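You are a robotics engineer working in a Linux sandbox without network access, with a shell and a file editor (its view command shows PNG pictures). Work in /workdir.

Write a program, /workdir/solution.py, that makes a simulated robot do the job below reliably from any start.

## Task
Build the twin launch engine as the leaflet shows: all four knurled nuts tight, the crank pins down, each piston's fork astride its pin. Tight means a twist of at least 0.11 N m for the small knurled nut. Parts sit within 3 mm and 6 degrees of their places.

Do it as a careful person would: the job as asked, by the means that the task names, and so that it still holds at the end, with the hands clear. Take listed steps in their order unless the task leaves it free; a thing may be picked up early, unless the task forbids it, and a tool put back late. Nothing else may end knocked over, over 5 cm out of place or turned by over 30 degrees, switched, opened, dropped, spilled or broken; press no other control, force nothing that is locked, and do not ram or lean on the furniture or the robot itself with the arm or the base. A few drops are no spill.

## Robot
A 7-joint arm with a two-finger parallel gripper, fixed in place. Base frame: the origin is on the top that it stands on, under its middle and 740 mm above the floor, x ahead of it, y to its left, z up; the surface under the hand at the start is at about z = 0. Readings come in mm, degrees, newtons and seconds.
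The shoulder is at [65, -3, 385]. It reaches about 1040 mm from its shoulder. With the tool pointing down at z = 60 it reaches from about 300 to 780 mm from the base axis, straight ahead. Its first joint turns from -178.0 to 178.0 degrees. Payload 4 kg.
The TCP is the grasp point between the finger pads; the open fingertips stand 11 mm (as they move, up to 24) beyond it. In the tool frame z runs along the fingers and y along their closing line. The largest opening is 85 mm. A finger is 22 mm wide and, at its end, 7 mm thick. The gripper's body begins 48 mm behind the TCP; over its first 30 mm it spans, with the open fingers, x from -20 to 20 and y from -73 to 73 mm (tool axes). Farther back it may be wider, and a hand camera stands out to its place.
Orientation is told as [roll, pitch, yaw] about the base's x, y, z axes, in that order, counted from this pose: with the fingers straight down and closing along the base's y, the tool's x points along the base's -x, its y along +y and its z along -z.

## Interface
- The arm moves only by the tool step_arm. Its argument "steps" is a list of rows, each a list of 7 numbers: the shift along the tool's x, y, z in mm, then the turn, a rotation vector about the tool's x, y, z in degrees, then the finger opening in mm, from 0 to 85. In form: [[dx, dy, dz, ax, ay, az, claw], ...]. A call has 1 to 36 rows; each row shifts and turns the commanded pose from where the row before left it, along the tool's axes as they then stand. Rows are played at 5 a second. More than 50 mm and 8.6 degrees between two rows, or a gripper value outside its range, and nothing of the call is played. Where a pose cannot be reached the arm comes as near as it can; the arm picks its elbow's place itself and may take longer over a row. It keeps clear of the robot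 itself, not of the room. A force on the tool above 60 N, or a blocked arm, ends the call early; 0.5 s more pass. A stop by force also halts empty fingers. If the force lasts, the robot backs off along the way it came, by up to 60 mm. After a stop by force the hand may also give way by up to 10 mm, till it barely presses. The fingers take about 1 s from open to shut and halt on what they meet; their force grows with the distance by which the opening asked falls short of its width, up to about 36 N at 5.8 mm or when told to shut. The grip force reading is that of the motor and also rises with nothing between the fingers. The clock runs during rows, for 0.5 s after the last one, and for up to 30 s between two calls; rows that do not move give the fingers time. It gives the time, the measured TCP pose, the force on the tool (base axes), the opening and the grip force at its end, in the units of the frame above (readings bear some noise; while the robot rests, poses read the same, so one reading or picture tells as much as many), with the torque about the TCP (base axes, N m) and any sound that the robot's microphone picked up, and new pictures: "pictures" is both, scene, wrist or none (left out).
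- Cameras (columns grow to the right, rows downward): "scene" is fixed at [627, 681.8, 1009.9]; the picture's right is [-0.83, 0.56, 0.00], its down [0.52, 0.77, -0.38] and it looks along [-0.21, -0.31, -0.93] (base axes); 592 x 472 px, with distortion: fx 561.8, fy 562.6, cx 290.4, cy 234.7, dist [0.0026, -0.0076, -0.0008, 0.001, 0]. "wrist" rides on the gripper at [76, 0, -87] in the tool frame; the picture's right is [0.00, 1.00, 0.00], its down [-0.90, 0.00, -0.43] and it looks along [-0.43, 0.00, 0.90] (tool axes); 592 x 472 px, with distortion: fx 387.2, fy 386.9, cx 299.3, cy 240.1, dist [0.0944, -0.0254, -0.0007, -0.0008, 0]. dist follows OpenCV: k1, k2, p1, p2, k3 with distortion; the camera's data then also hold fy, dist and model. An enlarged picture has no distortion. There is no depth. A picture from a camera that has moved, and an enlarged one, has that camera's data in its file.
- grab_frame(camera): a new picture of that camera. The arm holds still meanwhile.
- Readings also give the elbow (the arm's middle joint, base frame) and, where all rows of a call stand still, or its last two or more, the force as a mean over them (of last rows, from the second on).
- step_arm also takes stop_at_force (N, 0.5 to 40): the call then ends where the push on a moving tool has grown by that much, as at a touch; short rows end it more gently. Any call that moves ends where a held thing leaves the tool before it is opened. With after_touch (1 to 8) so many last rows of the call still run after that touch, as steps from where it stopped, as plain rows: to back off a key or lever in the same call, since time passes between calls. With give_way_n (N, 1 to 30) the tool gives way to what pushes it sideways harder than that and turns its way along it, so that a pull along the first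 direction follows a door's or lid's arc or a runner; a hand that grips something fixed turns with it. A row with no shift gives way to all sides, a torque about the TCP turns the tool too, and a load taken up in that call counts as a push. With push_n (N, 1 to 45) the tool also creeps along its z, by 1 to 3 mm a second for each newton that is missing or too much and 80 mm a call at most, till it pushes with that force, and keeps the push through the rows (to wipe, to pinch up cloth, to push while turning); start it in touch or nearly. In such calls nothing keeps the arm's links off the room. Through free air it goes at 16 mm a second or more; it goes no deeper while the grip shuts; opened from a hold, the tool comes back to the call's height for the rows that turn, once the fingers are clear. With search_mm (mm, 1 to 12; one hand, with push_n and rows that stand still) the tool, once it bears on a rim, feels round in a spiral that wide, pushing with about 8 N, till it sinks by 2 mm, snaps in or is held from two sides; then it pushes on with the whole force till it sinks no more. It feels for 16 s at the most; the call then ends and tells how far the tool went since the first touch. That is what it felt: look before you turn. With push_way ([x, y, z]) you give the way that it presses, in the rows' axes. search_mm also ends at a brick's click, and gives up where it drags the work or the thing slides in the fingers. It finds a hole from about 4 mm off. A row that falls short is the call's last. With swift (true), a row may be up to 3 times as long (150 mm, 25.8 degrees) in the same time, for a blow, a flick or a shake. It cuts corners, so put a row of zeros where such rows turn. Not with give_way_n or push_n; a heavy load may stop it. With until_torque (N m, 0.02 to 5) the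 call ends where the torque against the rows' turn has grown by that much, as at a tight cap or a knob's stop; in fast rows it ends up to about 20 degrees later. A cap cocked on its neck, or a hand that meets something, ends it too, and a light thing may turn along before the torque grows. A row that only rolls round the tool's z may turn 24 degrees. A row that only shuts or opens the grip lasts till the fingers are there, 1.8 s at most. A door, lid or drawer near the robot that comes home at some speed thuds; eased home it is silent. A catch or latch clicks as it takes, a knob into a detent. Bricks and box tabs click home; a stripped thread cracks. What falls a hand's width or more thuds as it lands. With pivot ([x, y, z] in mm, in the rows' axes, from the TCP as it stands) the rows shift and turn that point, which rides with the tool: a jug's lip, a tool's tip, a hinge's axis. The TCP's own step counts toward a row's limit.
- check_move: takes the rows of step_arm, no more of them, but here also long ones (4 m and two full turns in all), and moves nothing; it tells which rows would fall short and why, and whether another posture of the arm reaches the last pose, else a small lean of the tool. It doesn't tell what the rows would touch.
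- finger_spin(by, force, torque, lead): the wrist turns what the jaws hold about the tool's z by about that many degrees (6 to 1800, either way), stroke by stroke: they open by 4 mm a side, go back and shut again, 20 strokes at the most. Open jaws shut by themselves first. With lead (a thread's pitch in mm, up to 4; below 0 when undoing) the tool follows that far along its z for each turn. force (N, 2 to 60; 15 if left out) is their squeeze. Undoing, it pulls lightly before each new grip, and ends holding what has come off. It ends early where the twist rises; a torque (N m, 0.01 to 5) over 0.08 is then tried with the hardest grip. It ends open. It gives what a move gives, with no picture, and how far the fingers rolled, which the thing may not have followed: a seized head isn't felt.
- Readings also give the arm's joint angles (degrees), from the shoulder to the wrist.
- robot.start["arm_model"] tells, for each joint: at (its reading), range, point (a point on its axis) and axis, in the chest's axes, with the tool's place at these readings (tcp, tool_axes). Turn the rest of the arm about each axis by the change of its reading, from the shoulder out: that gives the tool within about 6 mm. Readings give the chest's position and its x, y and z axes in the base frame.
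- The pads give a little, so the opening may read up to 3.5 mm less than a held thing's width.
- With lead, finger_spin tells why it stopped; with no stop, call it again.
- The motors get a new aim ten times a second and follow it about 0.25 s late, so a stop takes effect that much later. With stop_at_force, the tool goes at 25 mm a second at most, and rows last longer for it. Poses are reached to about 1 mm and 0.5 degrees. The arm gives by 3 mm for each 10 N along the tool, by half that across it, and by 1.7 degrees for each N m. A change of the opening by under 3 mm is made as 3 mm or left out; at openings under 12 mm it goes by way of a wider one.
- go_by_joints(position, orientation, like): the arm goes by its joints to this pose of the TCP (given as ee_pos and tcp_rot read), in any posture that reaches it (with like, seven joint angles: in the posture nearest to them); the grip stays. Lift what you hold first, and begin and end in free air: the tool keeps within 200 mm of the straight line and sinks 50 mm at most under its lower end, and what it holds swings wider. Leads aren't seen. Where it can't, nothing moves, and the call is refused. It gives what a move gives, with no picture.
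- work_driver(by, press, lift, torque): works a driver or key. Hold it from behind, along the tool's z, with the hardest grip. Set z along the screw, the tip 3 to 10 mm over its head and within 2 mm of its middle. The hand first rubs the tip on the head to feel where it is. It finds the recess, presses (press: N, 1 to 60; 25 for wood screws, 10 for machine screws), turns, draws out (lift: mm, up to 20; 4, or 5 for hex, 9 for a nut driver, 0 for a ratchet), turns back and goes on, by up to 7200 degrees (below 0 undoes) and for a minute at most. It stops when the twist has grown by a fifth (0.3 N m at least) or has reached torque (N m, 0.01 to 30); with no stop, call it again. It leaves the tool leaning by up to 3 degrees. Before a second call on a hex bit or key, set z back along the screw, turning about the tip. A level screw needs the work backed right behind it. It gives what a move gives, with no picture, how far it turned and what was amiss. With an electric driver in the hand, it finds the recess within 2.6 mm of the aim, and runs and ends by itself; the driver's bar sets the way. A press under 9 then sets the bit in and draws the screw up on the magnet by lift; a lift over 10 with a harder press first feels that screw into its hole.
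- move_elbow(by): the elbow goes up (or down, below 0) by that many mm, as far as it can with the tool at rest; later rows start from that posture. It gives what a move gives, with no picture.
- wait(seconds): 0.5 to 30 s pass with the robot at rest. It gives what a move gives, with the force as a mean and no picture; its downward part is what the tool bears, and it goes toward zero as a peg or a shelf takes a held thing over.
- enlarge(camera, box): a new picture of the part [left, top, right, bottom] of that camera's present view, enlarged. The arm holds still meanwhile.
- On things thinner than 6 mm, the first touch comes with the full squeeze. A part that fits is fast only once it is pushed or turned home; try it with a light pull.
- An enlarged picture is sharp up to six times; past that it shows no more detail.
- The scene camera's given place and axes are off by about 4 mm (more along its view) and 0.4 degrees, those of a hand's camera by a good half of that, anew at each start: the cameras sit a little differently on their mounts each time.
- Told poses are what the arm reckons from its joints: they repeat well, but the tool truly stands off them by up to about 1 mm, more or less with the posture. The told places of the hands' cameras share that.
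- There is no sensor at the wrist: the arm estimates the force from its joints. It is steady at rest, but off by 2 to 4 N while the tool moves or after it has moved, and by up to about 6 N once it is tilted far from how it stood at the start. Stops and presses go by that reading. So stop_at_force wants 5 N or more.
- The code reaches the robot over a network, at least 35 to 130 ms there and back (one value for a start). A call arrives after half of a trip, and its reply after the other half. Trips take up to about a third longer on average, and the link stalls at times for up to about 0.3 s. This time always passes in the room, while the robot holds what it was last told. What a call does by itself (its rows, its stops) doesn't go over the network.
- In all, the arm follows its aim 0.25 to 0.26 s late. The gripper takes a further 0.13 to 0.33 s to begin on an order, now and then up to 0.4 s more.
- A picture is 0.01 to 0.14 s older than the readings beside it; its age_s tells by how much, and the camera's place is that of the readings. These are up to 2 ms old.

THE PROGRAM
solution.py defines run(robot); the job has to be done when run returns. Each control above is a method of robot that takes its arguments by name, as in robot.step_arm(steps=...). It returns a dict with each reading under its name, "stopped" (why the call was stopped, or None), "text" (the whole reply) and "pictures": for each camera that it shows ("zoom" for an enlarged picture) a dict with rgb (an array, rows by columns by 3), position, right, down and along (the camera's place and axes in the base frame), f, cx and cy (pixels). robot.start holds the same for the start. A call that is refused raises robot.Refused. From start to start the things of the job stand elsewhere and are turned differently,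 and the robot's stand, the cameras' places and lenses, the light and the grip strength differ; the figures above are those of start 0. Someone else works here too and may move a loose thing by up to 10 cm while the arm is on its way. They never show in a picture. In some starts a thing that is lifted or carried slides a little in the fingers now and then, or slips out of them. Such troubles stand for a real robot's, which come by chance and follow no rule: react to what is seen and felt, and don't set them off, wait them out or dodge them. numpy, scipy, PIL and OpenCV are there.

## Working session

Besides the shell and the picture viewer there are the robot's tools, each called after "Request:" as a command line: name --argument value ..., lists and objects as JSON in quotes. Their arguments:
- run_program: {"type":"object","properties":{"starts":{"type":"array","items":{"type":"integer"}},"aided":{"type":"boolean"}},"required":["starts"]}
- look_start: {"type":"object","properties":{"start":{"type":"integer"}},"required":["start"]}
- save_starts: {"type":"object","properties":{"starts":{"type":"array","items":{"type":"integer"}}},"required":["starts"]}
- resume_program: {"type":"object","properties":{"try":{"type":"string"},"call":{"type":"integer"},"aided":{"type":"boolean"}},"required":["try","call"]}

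Start 0 reads:
time: 0.0
ee_pos: [228.4, 374.9, 320.1]
tcp_rot: [0.0, 0.0, -0.1]
ft_force: [0.0, 0.0, 0.0]
ft_torque: [0.0, 0.0, 0.0]
opening: 85.0
finger_force: 0.1
joint angles: [61.5, 19.1, -5.4, 100.1, 2.0, 60.8, 112.3]
elbow: [129.9, 117.9, 783.1]
chest position: [0.2, 0.1, 384.8]
chest axes: [[1.0, 0.0, 0.0], [0.0, 1.0, 0.0], [0.0, 0.0, 1.0]]
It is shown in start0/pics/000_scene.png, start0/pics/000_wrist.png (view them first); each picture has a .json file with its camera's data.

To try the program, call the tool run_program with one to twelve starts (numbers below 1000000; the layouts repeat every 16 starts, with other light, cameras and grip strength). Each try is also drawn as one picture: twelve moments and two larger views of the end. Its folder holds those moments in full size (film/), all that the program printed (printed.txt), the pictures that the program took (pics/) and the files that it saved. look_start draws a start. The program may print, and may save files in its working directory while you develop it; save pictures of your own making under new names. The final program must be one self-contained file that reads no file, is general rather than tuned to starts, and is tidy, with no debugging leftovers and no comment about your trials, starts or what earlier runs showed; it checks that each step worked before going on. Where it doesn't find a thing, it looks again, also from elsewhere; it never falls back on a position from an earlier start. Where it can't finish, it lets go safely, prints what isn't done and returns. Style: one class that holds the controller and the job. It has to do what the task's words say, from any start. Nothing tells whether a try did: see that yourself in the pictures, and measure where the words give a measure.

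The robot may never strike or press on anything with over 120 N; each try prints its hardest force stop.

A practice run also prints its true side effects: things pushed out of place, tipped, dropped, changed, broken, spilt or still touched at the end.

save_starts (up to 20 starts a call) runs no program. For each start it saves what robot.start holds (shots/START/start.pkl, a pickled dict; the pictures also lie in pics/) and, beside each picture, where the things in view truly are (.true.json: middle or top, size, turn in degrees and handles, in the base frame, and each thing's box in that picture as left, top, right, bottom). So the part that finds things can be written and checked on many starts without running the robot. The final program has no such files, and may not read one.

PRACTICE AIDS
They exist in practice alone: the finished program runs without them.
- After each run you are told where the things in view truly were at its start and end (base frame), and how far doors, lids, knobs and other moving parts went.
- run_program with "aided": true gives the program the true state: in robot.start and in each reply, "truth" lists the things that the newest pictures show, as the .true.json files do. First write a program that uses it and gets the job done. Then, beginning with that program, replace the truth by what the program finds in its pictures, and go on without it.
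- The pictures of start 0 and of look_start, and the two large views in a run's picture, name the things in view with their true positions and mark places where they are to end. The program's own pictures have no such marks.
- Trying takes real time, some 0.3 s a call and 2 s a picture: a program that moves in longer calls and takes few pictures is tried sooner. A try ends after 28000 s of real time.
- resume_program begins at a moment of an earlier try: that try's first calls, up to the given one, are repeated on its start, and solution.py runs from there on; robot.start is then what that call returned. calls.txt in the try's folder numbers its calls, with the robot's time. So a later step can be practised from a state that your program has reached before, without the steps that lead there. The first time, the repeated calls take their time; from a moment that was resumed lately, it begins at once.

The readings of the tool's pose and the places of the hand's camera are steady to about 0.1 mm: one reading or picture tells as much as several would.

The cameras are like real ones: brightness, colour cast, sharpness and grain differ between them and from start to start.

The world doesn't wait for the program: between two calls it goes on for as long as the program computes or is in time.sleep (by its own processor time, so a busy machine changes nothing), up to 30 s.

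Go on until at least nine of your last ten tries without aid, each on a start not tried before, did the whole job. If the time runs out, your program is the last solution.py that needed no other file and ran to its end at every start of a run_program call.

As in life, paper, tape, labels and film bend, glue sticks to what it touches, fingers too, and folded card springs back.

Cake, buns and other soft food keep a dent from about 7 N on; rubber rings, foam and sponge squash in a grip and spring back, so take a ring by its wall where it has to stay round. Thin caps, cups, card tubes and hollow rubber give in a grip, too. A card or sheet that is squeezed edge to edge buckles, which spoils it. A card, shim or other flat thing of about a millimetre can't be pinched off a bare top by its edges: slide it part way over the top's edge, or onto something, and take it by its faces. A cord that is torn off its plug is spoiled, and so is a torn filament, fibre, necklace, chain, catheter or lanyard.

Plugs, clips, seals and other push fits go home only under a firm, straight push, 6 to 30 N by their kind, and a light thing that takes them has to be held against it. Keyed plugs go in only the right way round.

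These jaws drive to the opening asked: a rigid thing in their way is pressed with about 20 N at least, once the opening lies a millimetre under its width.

```bash
cd /workdir; ls -laR . | head -50; cat start0/pics/*.json; nproc; free -g; python3 -c "import cv2, scipy, numpy; print(cv2.__version__, scipy.__version__, numpy.__version__)"
```

```text
.:
total 16
drwxr-xr-x  4 agent agent 4096 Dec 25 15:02 .
drwxr-xr-x 22 root  root  4096 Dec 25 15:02 ..
drwxr-xr-x  2 agent agent 4096 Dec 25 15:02 pics
drwxr-xr-x  3 agent agent 4096 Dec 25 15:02 start0

./pics:
total 8
drwxr-xr-x 2 agent agent 4096 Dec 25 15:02 .
drwxr-xr-x 4 agent agent 4096 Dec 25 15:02 ..

./start0:
total 12
drwxr-xr-x 3 agent agent 4096 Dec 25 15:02 .
drwxr-xr-x 4 agent agent 4096 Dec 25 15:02 ..
drwxr-xr-x 2 agent agent 4096 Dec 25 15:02 pics

./start0/pics:
total 764
drwxr-xr-x 2 agent agent   4096 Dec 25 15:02 .
drwxr-xr-x 3 agent agent   4096 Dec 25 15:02 ..
-rw-r--r-- 1 agent agent    274 Jan  1  1970 000_scene.json
-rw-r--r-- 1 agent agent 388304 Jan  1  1970 000_scene.png
-rw-r--r-- 1 agent agent    273 Jan  1  1970 000_wrist.json
-rw-r--r-- 1 agent agent 372964 Jan  1  1970 000_wrist.png
{"position": [627.0, 681.8, 1009.9], "right": [-0.8291, 0.5591, 0.0], "down": [0.5178, 0.7679, -0.3771], "along": [-0.2109, -0.3127, -0.9262], "f": 561.8, "cx": 290.4, "cy": 234.7, "fy": 562.6, "dist": [0.0026, -0.0076, -0.0008, 0.001, 0], "model": "radial", "age_s": 0.092}{"position": [153.0, 375.2, 407.2], "right": [0.0007, 1.0, -0.0009], "down": [0.9032, -0.0002, 0.4293], "along": [0.4293, -0.0011, -0.9032], "f": 387.2, "cx": 299.3, "cy": 240.1, "fy": 386.9, "dist": [0.0944, -0.0254, -0.0007, -0.0008, 0], "model": "radial", "age_s": 0.04}2
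               total        used        free      shared  buff/cache   available
Mem:               3           0           3           0           0           3
Swap:              0           0           0
4.12.0 1.16.1 2.3.5
```

View /workdir/start0/pics/000_scene.png

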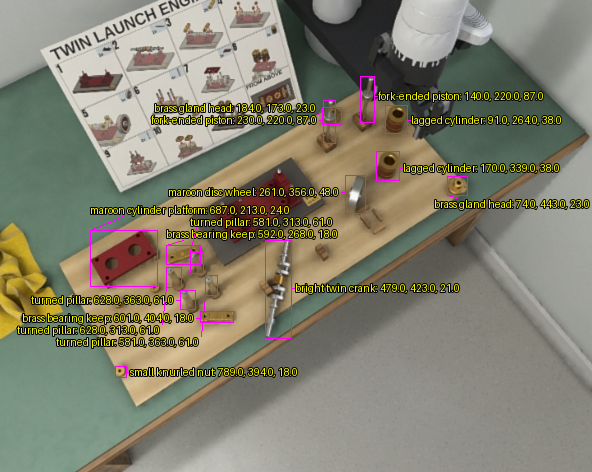

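View /workdir/start0/pics/000_wrist.png

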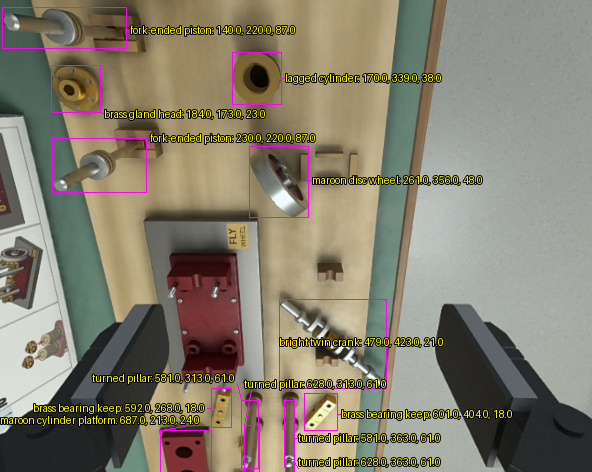

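Request:
save_starts --starts '[0,1,2,3,4,5,6,7,8,9,10,11,12,13,14,15]'

```text
shots/0: start.pkl, pics/000_scene.true.json, pics/000_wrist.true.json
shots/1: start.pkl, pics/000_scene.true.json, pics/000_wrist.true.json
shots/2: start.pkl, pics/000_scene.true.json, pics/000_wrist.true.json
shots/3: start.pkl, pics/000_scene.true.json, pics/000_wrist.true.json
shots/4: start.pkl, pics/000_scene.true.json, pics/000_wrist.true.json
shots/5: start.pkl, pics/000_scene.true.json, pics/000_wrist.true.json
shots/6: start.pkl, pics/000_scene.true.json, pics/000_wrist.true.json
shots/7: start.pkl, pics/000_scene.true.json, pics/000_wrist.true.json
shots/8: start.pkl, pics/000_scene.true.json, pics/000_wrist.true.json
shots/9: start.pkl, pics/000_scene.true.json, pics/000_wrist.true.json
shots/10: start.pkl, pics/000_scene.true.json, pics/000_wrist.true.json
shots/11: start.pkl, pics/000_scene.true.json, pics/000_wrist.true.json
shots/12: start.pkl, pics/000_scene.true.json, pics/000_wrist.true.json
shots/13: start.pkl, pics/000_scene.true.json, pics/000_wrist.true.json
shots/14: start.pkl, pics/000_scene.true.json, pics/000_wrist.true.json
shots/15: start.pkl, pics/000_scene.true.json, pics/000_wrist.true.json
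```

Request:
look_start --start 1

```text
time: 0.0
ee_pos: [285.7, 348.6, 270.8]
tcp_rot: [0.0, 0.0, 0.0]
ft_force: [0.0, 0.0, 0.0]
ft_torque: [0.0, 0.0, 0.0]
opening: 85.3
finger_force: 0.1
joint angles: [50.7, 23.6, -8.4, 104.1, 4.2, 52.6, 119.0]
elbow: [169.7, 126.0, 771.0]
chest position: [-0.1, -0.1, 384.7]
chest axes: [[1.0, -0.0002, 0.0], [0.0002, 1.0, 0.0], [0.0, 0.0, 1.0]]
pictures: runs/002_start1/pics/000_scene.png, runs/002_start1/pics/000_wrist.png
```

```bash
cd /workdir; cat shots/0/pics/000_scene.true.json; echo; cat shots/0/pics/000_wrist.true.json; echo; python3 -c "
import pickle
d=pickle.load(open('shots/0/start.pkl','rb'))
for k,v in d.items():
    if k=='pictures':
        for c,p in v.items():
            print(c,{a:(b if a!='rgb' else b.shape) for a,b in p.items()})
    else: print(k,repr(v))
"; ls -R runs shots/0
```

```text
{"time_s": 0.0, "things": [{"name": "bright twin crank", "centre": [479.0, 423.0, 21.0], "size": [186.0, 20.0, 27.0], "yaw": 45.0, "tilt": 78, "foot_top_z": [9.0, 34.0], "box": [265, 240, 291, 338]}, {"name": "brass bearing keep", "centre": [592.0, 268.0, 18.0], "size": [16.0, 58.0, 12.0], "yaw": -103.0, "tilt": 0, "foot_top_z": [12.0, 24.0], "box": [166, 245, 200, 264]}, {"name": "brass bearing keep", "centre": [601.0, 404.0, 18.0], "size": [16.0, 58.0, 12.0], "yaw": -122.0, "tilt": 0, "foot_top_z": [12.0, 24.0], "box": [200, 311, 233, 322]}, {"name": "maroon disc wheel", "centre": [261.0, 356.0, 48.0], "size": [22.0, 72.0, 72.0], "yaw": 127.0, "tilt": 8, "foot_top_z": [7.0, 88.0], "box": [345, 175, 365, 213]}, {"name": "turned pillar", "centre": [628.0, 363.0, 61.0], "size": [12.0, 12.0, 95.0], "yaw": -180.0, "tilt": 0, "foot_top_z": [13.0, 108.0], "box": [180, 290, 195, 309]}, {"name": "turned pillar", "centre": [628.0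, 313.0, 61.0], "size": [12.0, 12.0, 95.0], "yaw": -180.0, "tilt": 0, "foot_top_z": [13.0, 108.0], "box": [166, 267, 181, 287]}, {"name": "turned pillar", "centre": [581.0, 363.0, 61.0], "size": [12.0, 12.0, 95.0], "yaw": -180.0, "tilt": 0, "foot_top_z": [13.0, 108.0], "box": [205, 275, 217, 295]}, {"name": "turned pillar", "centre": [581.0, 313.0, 61.0], "size": [12.0, 12.0, 95.0], "yaw": -180.0, "tilt": 0, "foot_top_z": [13.0, 108.0], "box": [190, 252, 203, 273]}, {"name": "maroon cylinder platform", "centre": [687.0, 213.0, 24.0], "size": [108.0, 56.0, 10.0], "yaw": -180.0, "tilt": 0, "foot_top_z": [19.0, 29.0], "box": [90, 230, 157, 286]}, {"name": "lagged cylinder", "centre": [170.0, 339.0, 38.0], "size": [37.0, 37.0, 51.0], "yaw": -140.0, "tilt": 0, "foot_top_z": [12.0, 63.0], "box": [376, 151, 399, 180]}, {"name": "fork-ended piston", "centre": [230.0, 220.0, 87.0], "size": [20.0, 20.0, 149.0], "yaw": -180.0, "tilt": 0, "foot_top_z": [12.0, 161.0], "box": [323, 100, 335, 143]}, {"name": "brass gland head", "centre": [184.0, 173.0, 23.0], "size": [38.0, 38.0, 21.0], "yaw": 175.0, "tilt": 0, "foot_top_z": [12.0, 33.0], "box": [322, 107, 341, 124]}, {"name": "lagged cylinder", "centre": [91.0, 264.0, 38.0], "size": [37.0, 37.0, 51.0], "yaw": 24.0, "tilt": 0, "foot_top_z": [12.0, 63.0], "box": [385, 105, 407, 133]}, {"name": "fork-ended piston", "centre": [140.0, 220.0, 87.0], "size": [20.0, 20.0, 149.0], "yaw": 180.0, "tilt": 0, "foot_top_z": [12.0, 161.0], "box": [360, 76, 374, 122]}, {"name": "brass gland head", "centre": [74.0, 443.0, 23.0], "size": [38.0, 38.0, 21.0], "yaw": 71.0, "tilt": 0, "foot_top_z": [12.0, 33.0], "box": [447, 176, 467, 195]}, {"name": "small knurled nut", "centre": [789.0, 394.0, 18.0], "size": [17.0, 17.0, 12.0], "yaw": 6.0, "tilt": 0, "foot_top_z":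 [12.0, 24.0], "box": [115, 366, 126, 377]}]}
{"time_s": 0.0, "things": [{"name": "bright twin crank", "centre": [479.0, 423.0, 21.0], "size": [186.0, 20.0, 27.0], "yaw": 45.0, "tilt": 78, "foot_top_z": [9.0, 34.0], "box": [279, 299, 386, 388]}, {"name": "brass bearing keep", "centre": [592.0, 268.0, 18.0], "size": [16.0, 58.0, 12.0], "yaw": -103.0, "tilt": 0, "foot_top_z": [12.0, 24.0], "box": [211, 388, 231, 427]}, {"name": "brass bearing keep", "centre": [601.0, 404.0, 18.0], "size": [16.0, 58.0, 12.0], "yaw": -122.0, "tilt": 0, "foot_top_z": [12.0, 24.0], "box": [304, 393, 337, 430]}, {"name": "maroon disc wheel", "centre": [261.0, 356.0, 48.0], "size": [22.0, 72.0, 72.0], "yaw": 127.0, "tilt": 8, "foot_top_z": [7.0, 88.0], "box": [249, 146, 308, 217]}, {"name": "turned pillar", "centre": [628.0, 363.0, 61.0], "size": [12.0, 12.0, 95.0], "yaw": -180.0, "tilt": 0, "foot_top_z": [13.0, 108.0], "box": [285, 459, 294, 481]}, {"name": "turned pillar", "centre": [628.0, 313.0, 61.0], "size": [12.0, 12.0, 95.0], "yaw": -180.0, "tilt": 0, "foot_top_z": [13.0, 108.0], "box": [244, 425, 259, 481]}, {"name": "turned pillar", "centre": [581.0, 363.0, 61.0], "size": [12.0, 12.0, 95.0], "yaw": -180.0, "tilt": 0, "foot_top_z": [13.0, 108.0], "box": [284, 400, 294, 467]}, {"name": "turned pillar", "centre": [581.0, 313.0, 61.0], "size": [12.0, 12.0, 95.0], "yaw": -180.0, "tilt": 0, "foot_top_z": [13.0, 108.0], "box": [241, 400, 258, 468]}, {"name": "maroon cylinder platform", "centre": [687.0, 213.0, 24.0], "size": [108.0, 56.0, 10.0], "yaw": -180.0, "tilt": 0, "foot_top_z": [19.0, 29.0], "box": [160, 430, 211, 483]}, {"name": "lagged cylinder", "centre": [170.0, 339.0, 38.0], "size": [37.0, 37.0, 51.0], "yaw": -140.0, "tilt": 0, "foot_top_z": [12.0, 63.0], "box": [232, 52, 281, 104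]}, {"name": "fork-ended piston", "centre": [230.0, 220.0, 87.0], "size": [20.0, 20.0, 149.0], "yaw": -180.0, "tilt": 0, "foot_top_z": [12.0, 161.0], "box": [52, 138, 146, 192]}, {"name": "brass gland head", "centre": [184.0, 173.0, 23.0], "size": [38.0, 38.0, 21.0], "yaw": 175.0, "tilt": 0, "foot_top_z": [12.0, 33.0], "box": [51, 65, 100, 112]}, {"name": "lagged cylinder", "centre": [91.0, 264.0, 38.0], "size": [37.0, 37.0, 51.0], "yaw": 24.0, "tilt": 0, "foot_top_z": [12.0, 63.0]}, {"name": "fork-ended piston", "centre": [140.0, 220.0, 87.0], "size": [20.0, 20.0, 149.0], "yaw": 180.0, "tilt": 0, "foot_top_z": [12.0, 161.0], "box": [2, 7, 126, 48]}, {"name": "brass gland head", "centre": [74.0, 443.0, 23.0], "size": [38.0, 38.0, 21.0], "yaw": 71.0, "tilt": 0, "foot_top_z": [12.0, 33.0]}, {"name": "small knurled nut", "centre": [789.0, 394.0, 18.0], "size": [17.0, 17.0, 12.0], "yaw": 6.0, "tilt": 0, "foot_top_z": [12.0, 24.0]}]}
stopped None
text 'time: 0.0\nee_pos: [228.4, 374.9, 320.1]\ntcp_rot: [0.0, 0.0, -0.1]\nft_force: [0.0, 0.0, 0.0]\nft_torque: [0.0, 0.0, 0.0]\nopening: 85.0\nfinger_force: 0.1\njoint angles: [61.5, 19.1, -5.4, 100.1, 2.0, 60.8, 112.3]\nelbow: [129.9, 117.9, 783.1]\nchest position: [0.2, 0.1, 384.8]\nchest axes: [[1.0, 0.0, 0.0], [0.0, 1.0, 0.0], [0.0, 0.0, 1.0]]'
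time 0.0
ee_pos [228.4, 374.9, 320.1]
tcp_rot [0.0, 0.0, -0.1]
ft_force [0.0, 0.0, 0.0]
ft_torque [0.0, 0.0, 0.0]
opening 85.0
finger_force 0.1
joint angles [61.5, 19.1, -5.4, 100.1, 2.0, 60.8, 112.3]
elbow [129.9, 117.9, 783.1]
chest position [0.2, 0.1, 384.8]
chest axes [[1.0, 0.0, 0.0], [0.0, 1.0, 0.0], [0.0, 0.0, 1.0]]
scene {'position': array([ 627. ,  681.8, 1009.9]), 'right': array([-0.8291,  0.5591,  0.    ]), 'down': array([ 0.5178,  0.7679, -0.3771]), 'along': array([-0.2109, -0.3127, -0.9262]), 'f': 561.8, 'cx': 290.4, 'cy': 234.7, 'fy': 562.6, 'dist': array([ 0.0026, -0.0076, -0.0008,  0.001 ,  0.    ]), 'model': 'radial', 'age_s': 0.092, 'rgb': (472, 592, 3)}
wrist {'position': array([153. , 375.2, 407.2]), 'right': array([ 7.e-04,  1.e+00, -9.e-04]), 'down': array([ 9.032e-01, -2.000e-04,  4.293e-01]), 'along': array([ 0.4293, -0.0011, -0.9032]), 'f': 387.2, 'cx': 299.3, 'cy': 240.1, 'fy': 386.9, 'dist': array([ 0.0944, -0.0254, -0.0007, -0.0008,  0.    ]), 'model': 'radial', 'age_s': 0.04, 'rgb': (472, 592, 3)}
arm_model {'at': [61.53, 19.12, -5.42, 100.14, 2.0, 60.81, 112.31], 'range': [[-175.0, 175.0], [-126.0, 126.0], [-175.0, 175.0], [2.0, 145.0], [-175.0, 175.0], [-117.0, 117.0], [-175.0, 175.0]], 'point': [[60.0, 0.0, -128.3], [64.7, -2.6, 0.0], [103.2, 55.0, 198.8], [130.2, 118.1, 397.8], [193.6, 288.9, 296.4], [228.6, 374.5, 244.8], [228.4, 374.7, 77.3]], 'axis': [[0.0, 0.0, 1.0], [-0.8791, 0.4767, 0.0], [-0.1561, -0.2879, -0.9448], [-0.9177, 0.3962, 0.0309], [-0.3322, -0.8076, 0.4873], [-0.9247, 0.3806, 0.0004], [0.0002, -0.0005, 1.0]], 'slides': [False, False, False, False, False, False, False], 'tcp': [228.4, 374.8, -64.7], 'tool_axes': [[-1.0, 0.0011, 0.0002], [0.0011, 1.0, 0.0005], [-0.0002, 0.0005, -1.0]]}
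runs:
002_start1

runs/002_start1:
pics

runs/002_start1/pics:
000_scene.json
000_scene.png
000_wrist.json
000_wrist.png

shots/0:
pics
start.pkl

shots/0/pics:
000_scene.json
000_scene.png
000_scene.true.json
000_wrist.json
000_wrist.png
000_wrist.true.json
```

View /workdir/runs/002_start1/pics/000_scene.png

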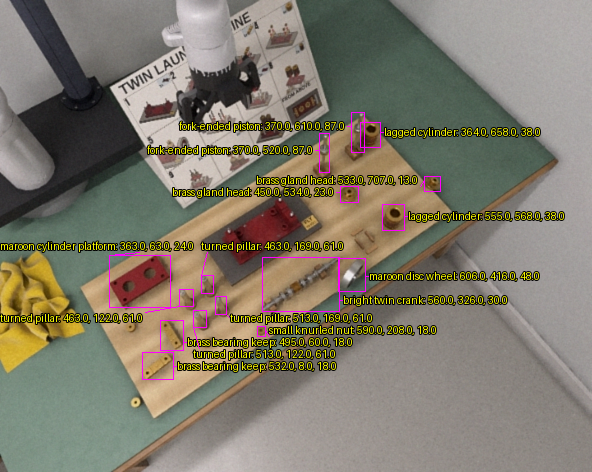

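```bash
cd /workdir; cat > solution.py <<'EOF'
import numpy as np
from PIL import Image
def run(robot):
    def z(cam, box, name):
        r = robot.enlarge(camera=cam, box=box)
        p = r['pictures']['zoom']
        print(name, {k:(v if k!='rgb' else v.shape) for k,v in p.items()}, r['text'])
        Image.fromarray(p['rgb']).save(name+'.png')
    z('scene',[30,0,320,200],'leaf_all')
    z('scene',[45,20,165,120],'leaf_a')
    z('scene',[120,0,240,100],'leaf_b')
    z('scene',[190,0,310,100],'leaf_c')
    z('scene',[70,90,190,195],'leaf_d')
    z('scene',[140,60,260,160],'leaf_e')
    z('scene',[200,40,320,140],'leaf_f')
    z('scene',[50,200,300,410],'parts_a')
    z('scene',[200,140,400,300],'parts_b')
    z('scene',[300,60,480,240],'parts_c')
EOF
python3 - <<'EOF'
import pickle, numpy as np
from PIL import Image
ims=[]
for s in range(16):
    d=pickle.load(open(f'/workdir/shots/{s}/start.pkl','rb'))
    ims.append(d['pictures']['scene']['rgb'])
    print(s,d['ee_pos'],d['tcp_rot'],d['pictures']['scene']['position'],d['pictures']['scene']['f'],d['joint angles'])
for k in range(4):
    a=ims[4*k:4*k+4]
    Image.fromarray(np.vstack([np.hstack(a[:2]),np.hstack(a[2:])])).save(f'/workdir/pics/scenes{k}.png')
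EOF
```

```text
0 [228.4, 374.9, 320.1] [0.0, 0.0, -0.1] [ 627.   681.8 1009.9] 561.8 [61.5, 19.1, -5.4, 100.1, 2.0, 60.8, 112.3]
1 [285.7, 348.6, 270.8] [0.0, 0.0, 0.0] [ 802.6  126.9 1014.8] 504.2 [50.7, 23.6, -8.4, 104.1, 4.2, 52.6, 119.0]
2 [485.5, -29.3, 311.0] [0.0, -0.1, -0.1] [ 783.3  259.5 1019.7] 491.7 [-47.9, 44.3, -77.4, 96.9, 44.6, 76.3, 141.9]
3 [425.9, -245.7, 309.8] [0.0, 0.1, -0.1] [ 847.4  370.2 1363.1] 642.6 [-17.7, 23.9, 23.1, 96.3, -10.3, 62.0, -136.1]
4 [457.8, 234.4, 279.4] [0.0, 0.0, 0.1] [ 742.5  203.5 1088.8] 568.4 [12.9, 30.6, -26.4, 93.8, 15.3, 59.2, 136.1]
5 [238.9, 488.2, 288.4] [0.0, 0.0, 0.0] [ 558.1  912.4 1339.6] 642.6 [69.9, 34.1, 0.3, 81.4, -0.2, 64.5, 110.5]
6 [559.5, -67.0, 344.7] [0.0, 0.0, 0.1] [ 752.5  513.6 1354.8] 642.6 [19.1, 33.9, 46.3, 80.2, -24.5, 76.2, -151.9]
7 [533.9, -101.9, 330.4] [0.0, 0.0, 0.0] [1007.1 -558.7  625.2] 498.2 [17.9, 33.1, 49.8, 86.0, -25.8, 73.0, -145.1]
8 [322.0, -302.9, 346.4] [0.1, -0.1, -0.1] [ 639.7   45.4 1060.3] 502.1 [-45.4, 15.9, 5.2, 99.3, -1.7, 64.9, -129.0]
9 [540.3, -53.6, 263.0] [0.0, 0.0, 0.0] [ 744.3 -282.4 1029.5] 537.9 [21.9, 37.0, 46.2, 92.7, -29.2, 63.1, -147.9]
10 [348.6, -373.0, 301.8] [0.0, 0.0, 0.1] [ 985.   119.4 1373.9] 642.6 [-49.8, 27.4, 4.0, 90.5, -2.1, 62.2, -125.7]
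11 [192.3, 508.0, 280.9] [0.0, 0.0, -0.1] [ 632.2  591.8 1037.9] 499.1 [68.7, 35.9, -11.1, 80.6, 7.2, 64.2, 98.9]
12 [543.3, -6.1, 258.7] [0.0, 0.0, 0.0] [ 710.3  121.9 1092.5] 509.7 [-33.3, 45.0, -57.4, 90.5, 40.2, 67.2, 147.3]
13 [242.5, 468.7, 286.2] [0.1, 0.0, 0.0] [ 250.9  766.9 1012.7] 531.1 [62.8, 32.7, -9.2, 85.2, 5.6, 62.5, 106.7]
14 [460.3, 288.5, 363.9] [0.1, 0.0, 0.1] [ 717.7   88.1 1044.5] 504.6 [25.6, 28.1, -16.2, 78.5, 7.7, 74.4, 138.1]
15 [489.0, -144.5, 328.4] [0.0, 0.0, 0.0] [ 626.8  205.9 1066.8] 550.8 [11.6, 27.8, 45.9, 92.7, -21.1, 68.6, -141.2]
```

Request:
run_program --starts '[0]'

```text
start 0: the program ran to its end; ended at 2 s after 10 calls; force stops 0; side effects: none; picture: runs/003_start0/film.png
truly, at the start (base frame, mm): bright twin crank middle [479.0, 423.0, 21.0], turned 45.0 degrees; brass bearing keep middle [592.0, 268.0, 18.0], turned -103.0 degrees; brass bearing keep middle [601.0, 404.0, 18.0], turned -122.0 degrees; maroon disc wheel middle [261.0, 356.0, 48.0], turned 127.0 degrees; turned pillar middle [628.0, 363.0, 61.0], turned -180.0 degrees; turned pillar middle [628.0, 313.0, 61.0], turned -180.0 degrees; turned pillar middle [581.0, 363.0, 61.0], turned -180.0 degrees; turned pillar middle [581.0, 313.0, 61.0], turned -180.0 degrees; maroon cylinder platform middle [687.0, 213.0, 24.0], turned -180.0 degrees; lagged cylinder middle [170.0, 339.0, 38.0], turned -140.0 degrees; fork-ended piston middle [230.0, 220.0, 87.0], turned -180.0 degrees; brass gland head middle [184.0, 173.0, 23.0], turned 175.0 degrees; lagged cylinder middle [91.0, 264.0, 38.0], turned 24.0 degrees; fork-ended piston middle [140.0, 220.0, 87.0], turned 180.0 degrees; brass gland head middle [74.0, 443.0, 23.0],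 turned 71.0 degrees; small knurled nut middle [789.0, 394.0, 18.0], turned 6.0 degrees
truly, at the end (base frame, mm): bright twin crank middle [479.0, 423.0, 21.0], turned 45.0 degrees; brass bearing keep middle [592.0, 268.0, 18.0], turned -103.0 degrees; brass bearing keep middle [601.0, 404.0, 18.0], turned -122.0 degrees; maroon disc wheel middle [261.0, 356.0, 48.0], turned 127.0 degrees; turned pillar middle [628.0, 363.0, 61.0], turned -180.0 degrees; turned pillar middle [628.0, 313.0, 61.0], turned -180.0 degrees; turned pillar middle [581.0, 363.0, 61.0], turned -180.0 degrees; turned pillar middle [581.0, 313.0, 61.0], turned -180.0 degrees; maroon cylinder platform middle [687.0, 213.0, 24.0], turned -180.0 degrees; lagged cylinder middle [170.0, 339.0, 38.0], turned -140.0 degrees; fork-ended piston middle [230.0, 220.0, 87.0], turned -180.0 degrees; brass gland head middle [184.0, 173.0, 23.0], turned 175.0 degrees; lagged cylinder middle [91.0, 264.0, 38.0], turned 24.0 degrees; fork-ended piston middle [140.0, 220.0, 87.0], turned 180.0 degrees; brass gland head middle [74.0, 443.0, 23.0], turned 71.0 degrees; small knurled nut middle [789.0, 394.0, 18.0], turned 6.0 degrees
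nd cy of its own
leaf_b {'position': array([ 627. ,  681.8, 1009.9]), 'right': array([-0.8291,  0.5591,  0.    ]), 'down': array([ 0.5178,  0.7679, -0.3771]), 'along': array([-0.2109, -0.3127, -0.9262]), 'f': 2681.2, 'cx': 823.2, 'cy': 1117.8, 'age_s': 0.067, 'rgb': (476, 592, 3)} 4.77 times; it has an f, cx and cy of its own
leaf_c {'position': array([ 627. ,  681.8, 1009.9]), 'right': array([-0.8291,  0.5591,  0.    ]), 'down': array([ 0.5178,  0.7679, -0.3771]), 'along': array([-0.2109, -0.3127, -0.9262]), 'f': 2681.2, 'cx': 488.9, 'cy': 1117.4, 'age_s': 0.086, 'rgb': (476, 592, 3)} 4.77 times; it has an f, cx and cy of its own
leaf_d {'position': array([ 627. ,  681.8, 1009.9]), 'right': array([-0.8291,  0.5591,  0.    ]), 'down': array([ 0.5178,  0.7679, -0.3771]), 'along': array([-0.2109, -0.3127, -0.9262]), 'f': 2552.9, 'cx': 1025.3, 'cy': 656.1, 'age_s': 0.049, 'rgb': (476, 592, 3)} 4.54 times; it has an f, cx and cy of its own
leaf_e {'position': array([ 627. ,  681.8, 1009.9]), 'right': array([-0.8291,  0.5591,  0.    ]), 'down': array([ 0.5178,  0.7679, -0.3771]), 'along': array([-0.2109, -0.3127, -0.9262]), 'f': 2681.2, 'cx': 727.6, 'cy': 831.8, 'age_s': 0.078, 'rgb': (476, 592, 3)} 4.77 times; it has an f, cx and cy of its own
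leaf_f {'position': array([ 627. ,  681.8, 1009.9]), 'right': array([-0.8291,  0.5591,  0.    ]), 'down': array([ 0.5178,  0.7679, -0.3771]), 'along': array([-0.2109, -0.3127, -0.9262]), 'f': 2681.2, 'cx': 441.0, 'cy': 927.2, 'age_s': 0.097, 'rgb': (476, 592, 3)} 4.77 times; it has an f, cx and cy of its own
parts_a {'position': array([ 627. ,  681.8, 1009.9]), 'right': array([-0.8291,  0.5591,  0.    ]), 'down': array([ 0.5178,  0.7679, -0.3771]), 'along': array([-0.2109, -0.3127, -0.9262]), 'f': 1273.4, 'cx': 558.0, 'cy': 78.5, 'age_s': 0.06, 'rgb': (476, 592, 3)} 2.27 times; it has an f, cx and cy of its own
parts_b {'position': array([ 627. ,  681.8, 1009.9]), 'right': array([-0.8291,  0.5591,  0.    ]), 'down': array([ 0.5178,  0.7679, -0.3771]), 'along': array([-0.2109, -0.3127, -0.9262]), 'f': 1662.6, 'cx': 267.7, 'cy': 281.3, 'age_s': 0.043, 'rgb': (476, 592, 3)} 2.96 times; it has an f, cx and cy of its own
parts_c {'position': array([ 627. ,  681.8, 1009.9]), 'right': array([-0.8291,  0.5591,  0.    ]), 'down': array([ 0.5178,  0.7679, -0.3771]), 'along': array([-0.2109, -0.3127, -0.9262]), 'f': 1489.0, 'cx': 32.3, 'cy': 461.9, 'age_s': 0.082, 'rgb': (476, 592, 3)} 2.65 times; it has an f, cx and cy of its own
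```

```bash
cd /workdir; ls -R runs/003_start0; cat runs/003_start0/calls.txt; python3 - <<'EOF'
from PIL import Image
import numpy as np
d='/workdir/runs/003_start0/'
import glob
f=lambda n: np.array(Image.open(glob.glob(d+'**/'+n+'.png',recursive=True)[0]).convert('RGB'))
Image.fromarray(np.vstack([np.hstack([f('leaf_a'),f('leaf_b'),f('leaf_c')]),np.hstack([f('leaf_d'),f('leaf_e'),f('leaf_f')])])).save('/workdir/pics/leaf.png')
Image.fromarray(np.vstack([np.hstack([f('leaf_all'),f('parts_a')]),np.hstack([f('parts_b'),f('parts_c')])])).save('/workdir/pics/parts.png')
EOF
```

```text
runs/003_start0:
calls.txt
film
film.png
leaf_a.png
leaf_all.png
leaf_b.png
leaf_c.png
leaf_d.png
leaf_e.png
leaf_f.png
parts_a.png
parts_b.png
parts_c.png
pics
printed.txt
solution.py

runs/003_start0/film:
00_0s.png
01_0s.png
02_0s.png
03_0s.png
04_0s.png
05_0s.png
06_2s.png
07_2s.png
08_2s.png
09_2s.png
10_2s.png
11_2s.png

runs/003_start0/pics:
000_scene.json
000_scene.png
000_wrist.json
000_wrist.png
001_zoom.json
001_zoom.png
002_zoom.json
002_zoom.png
003_zoom.json
003_zoom.png
004_zoom.json
004_zoom.png
005_zoom.json
005_zoom.png
006_zoom.json
006_zoom.png
007_zoom.json
007_zoom.png
008_zoom.json
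008_zoom.png
009_zoom.json
009_zoom.png
010_zoom.json
010_zoom.png
1 0.1 s enlarge
2 0.3 s enlarge
3 0.5 s enlarge
4 0.7 s enlarge
5 1.0 s enlarge
6 1.2 s enlarge
7 1.4 s enlarge
8 1.6 s enlarge
9 1.9 s enlarge
10 2.1 s enlarge
```

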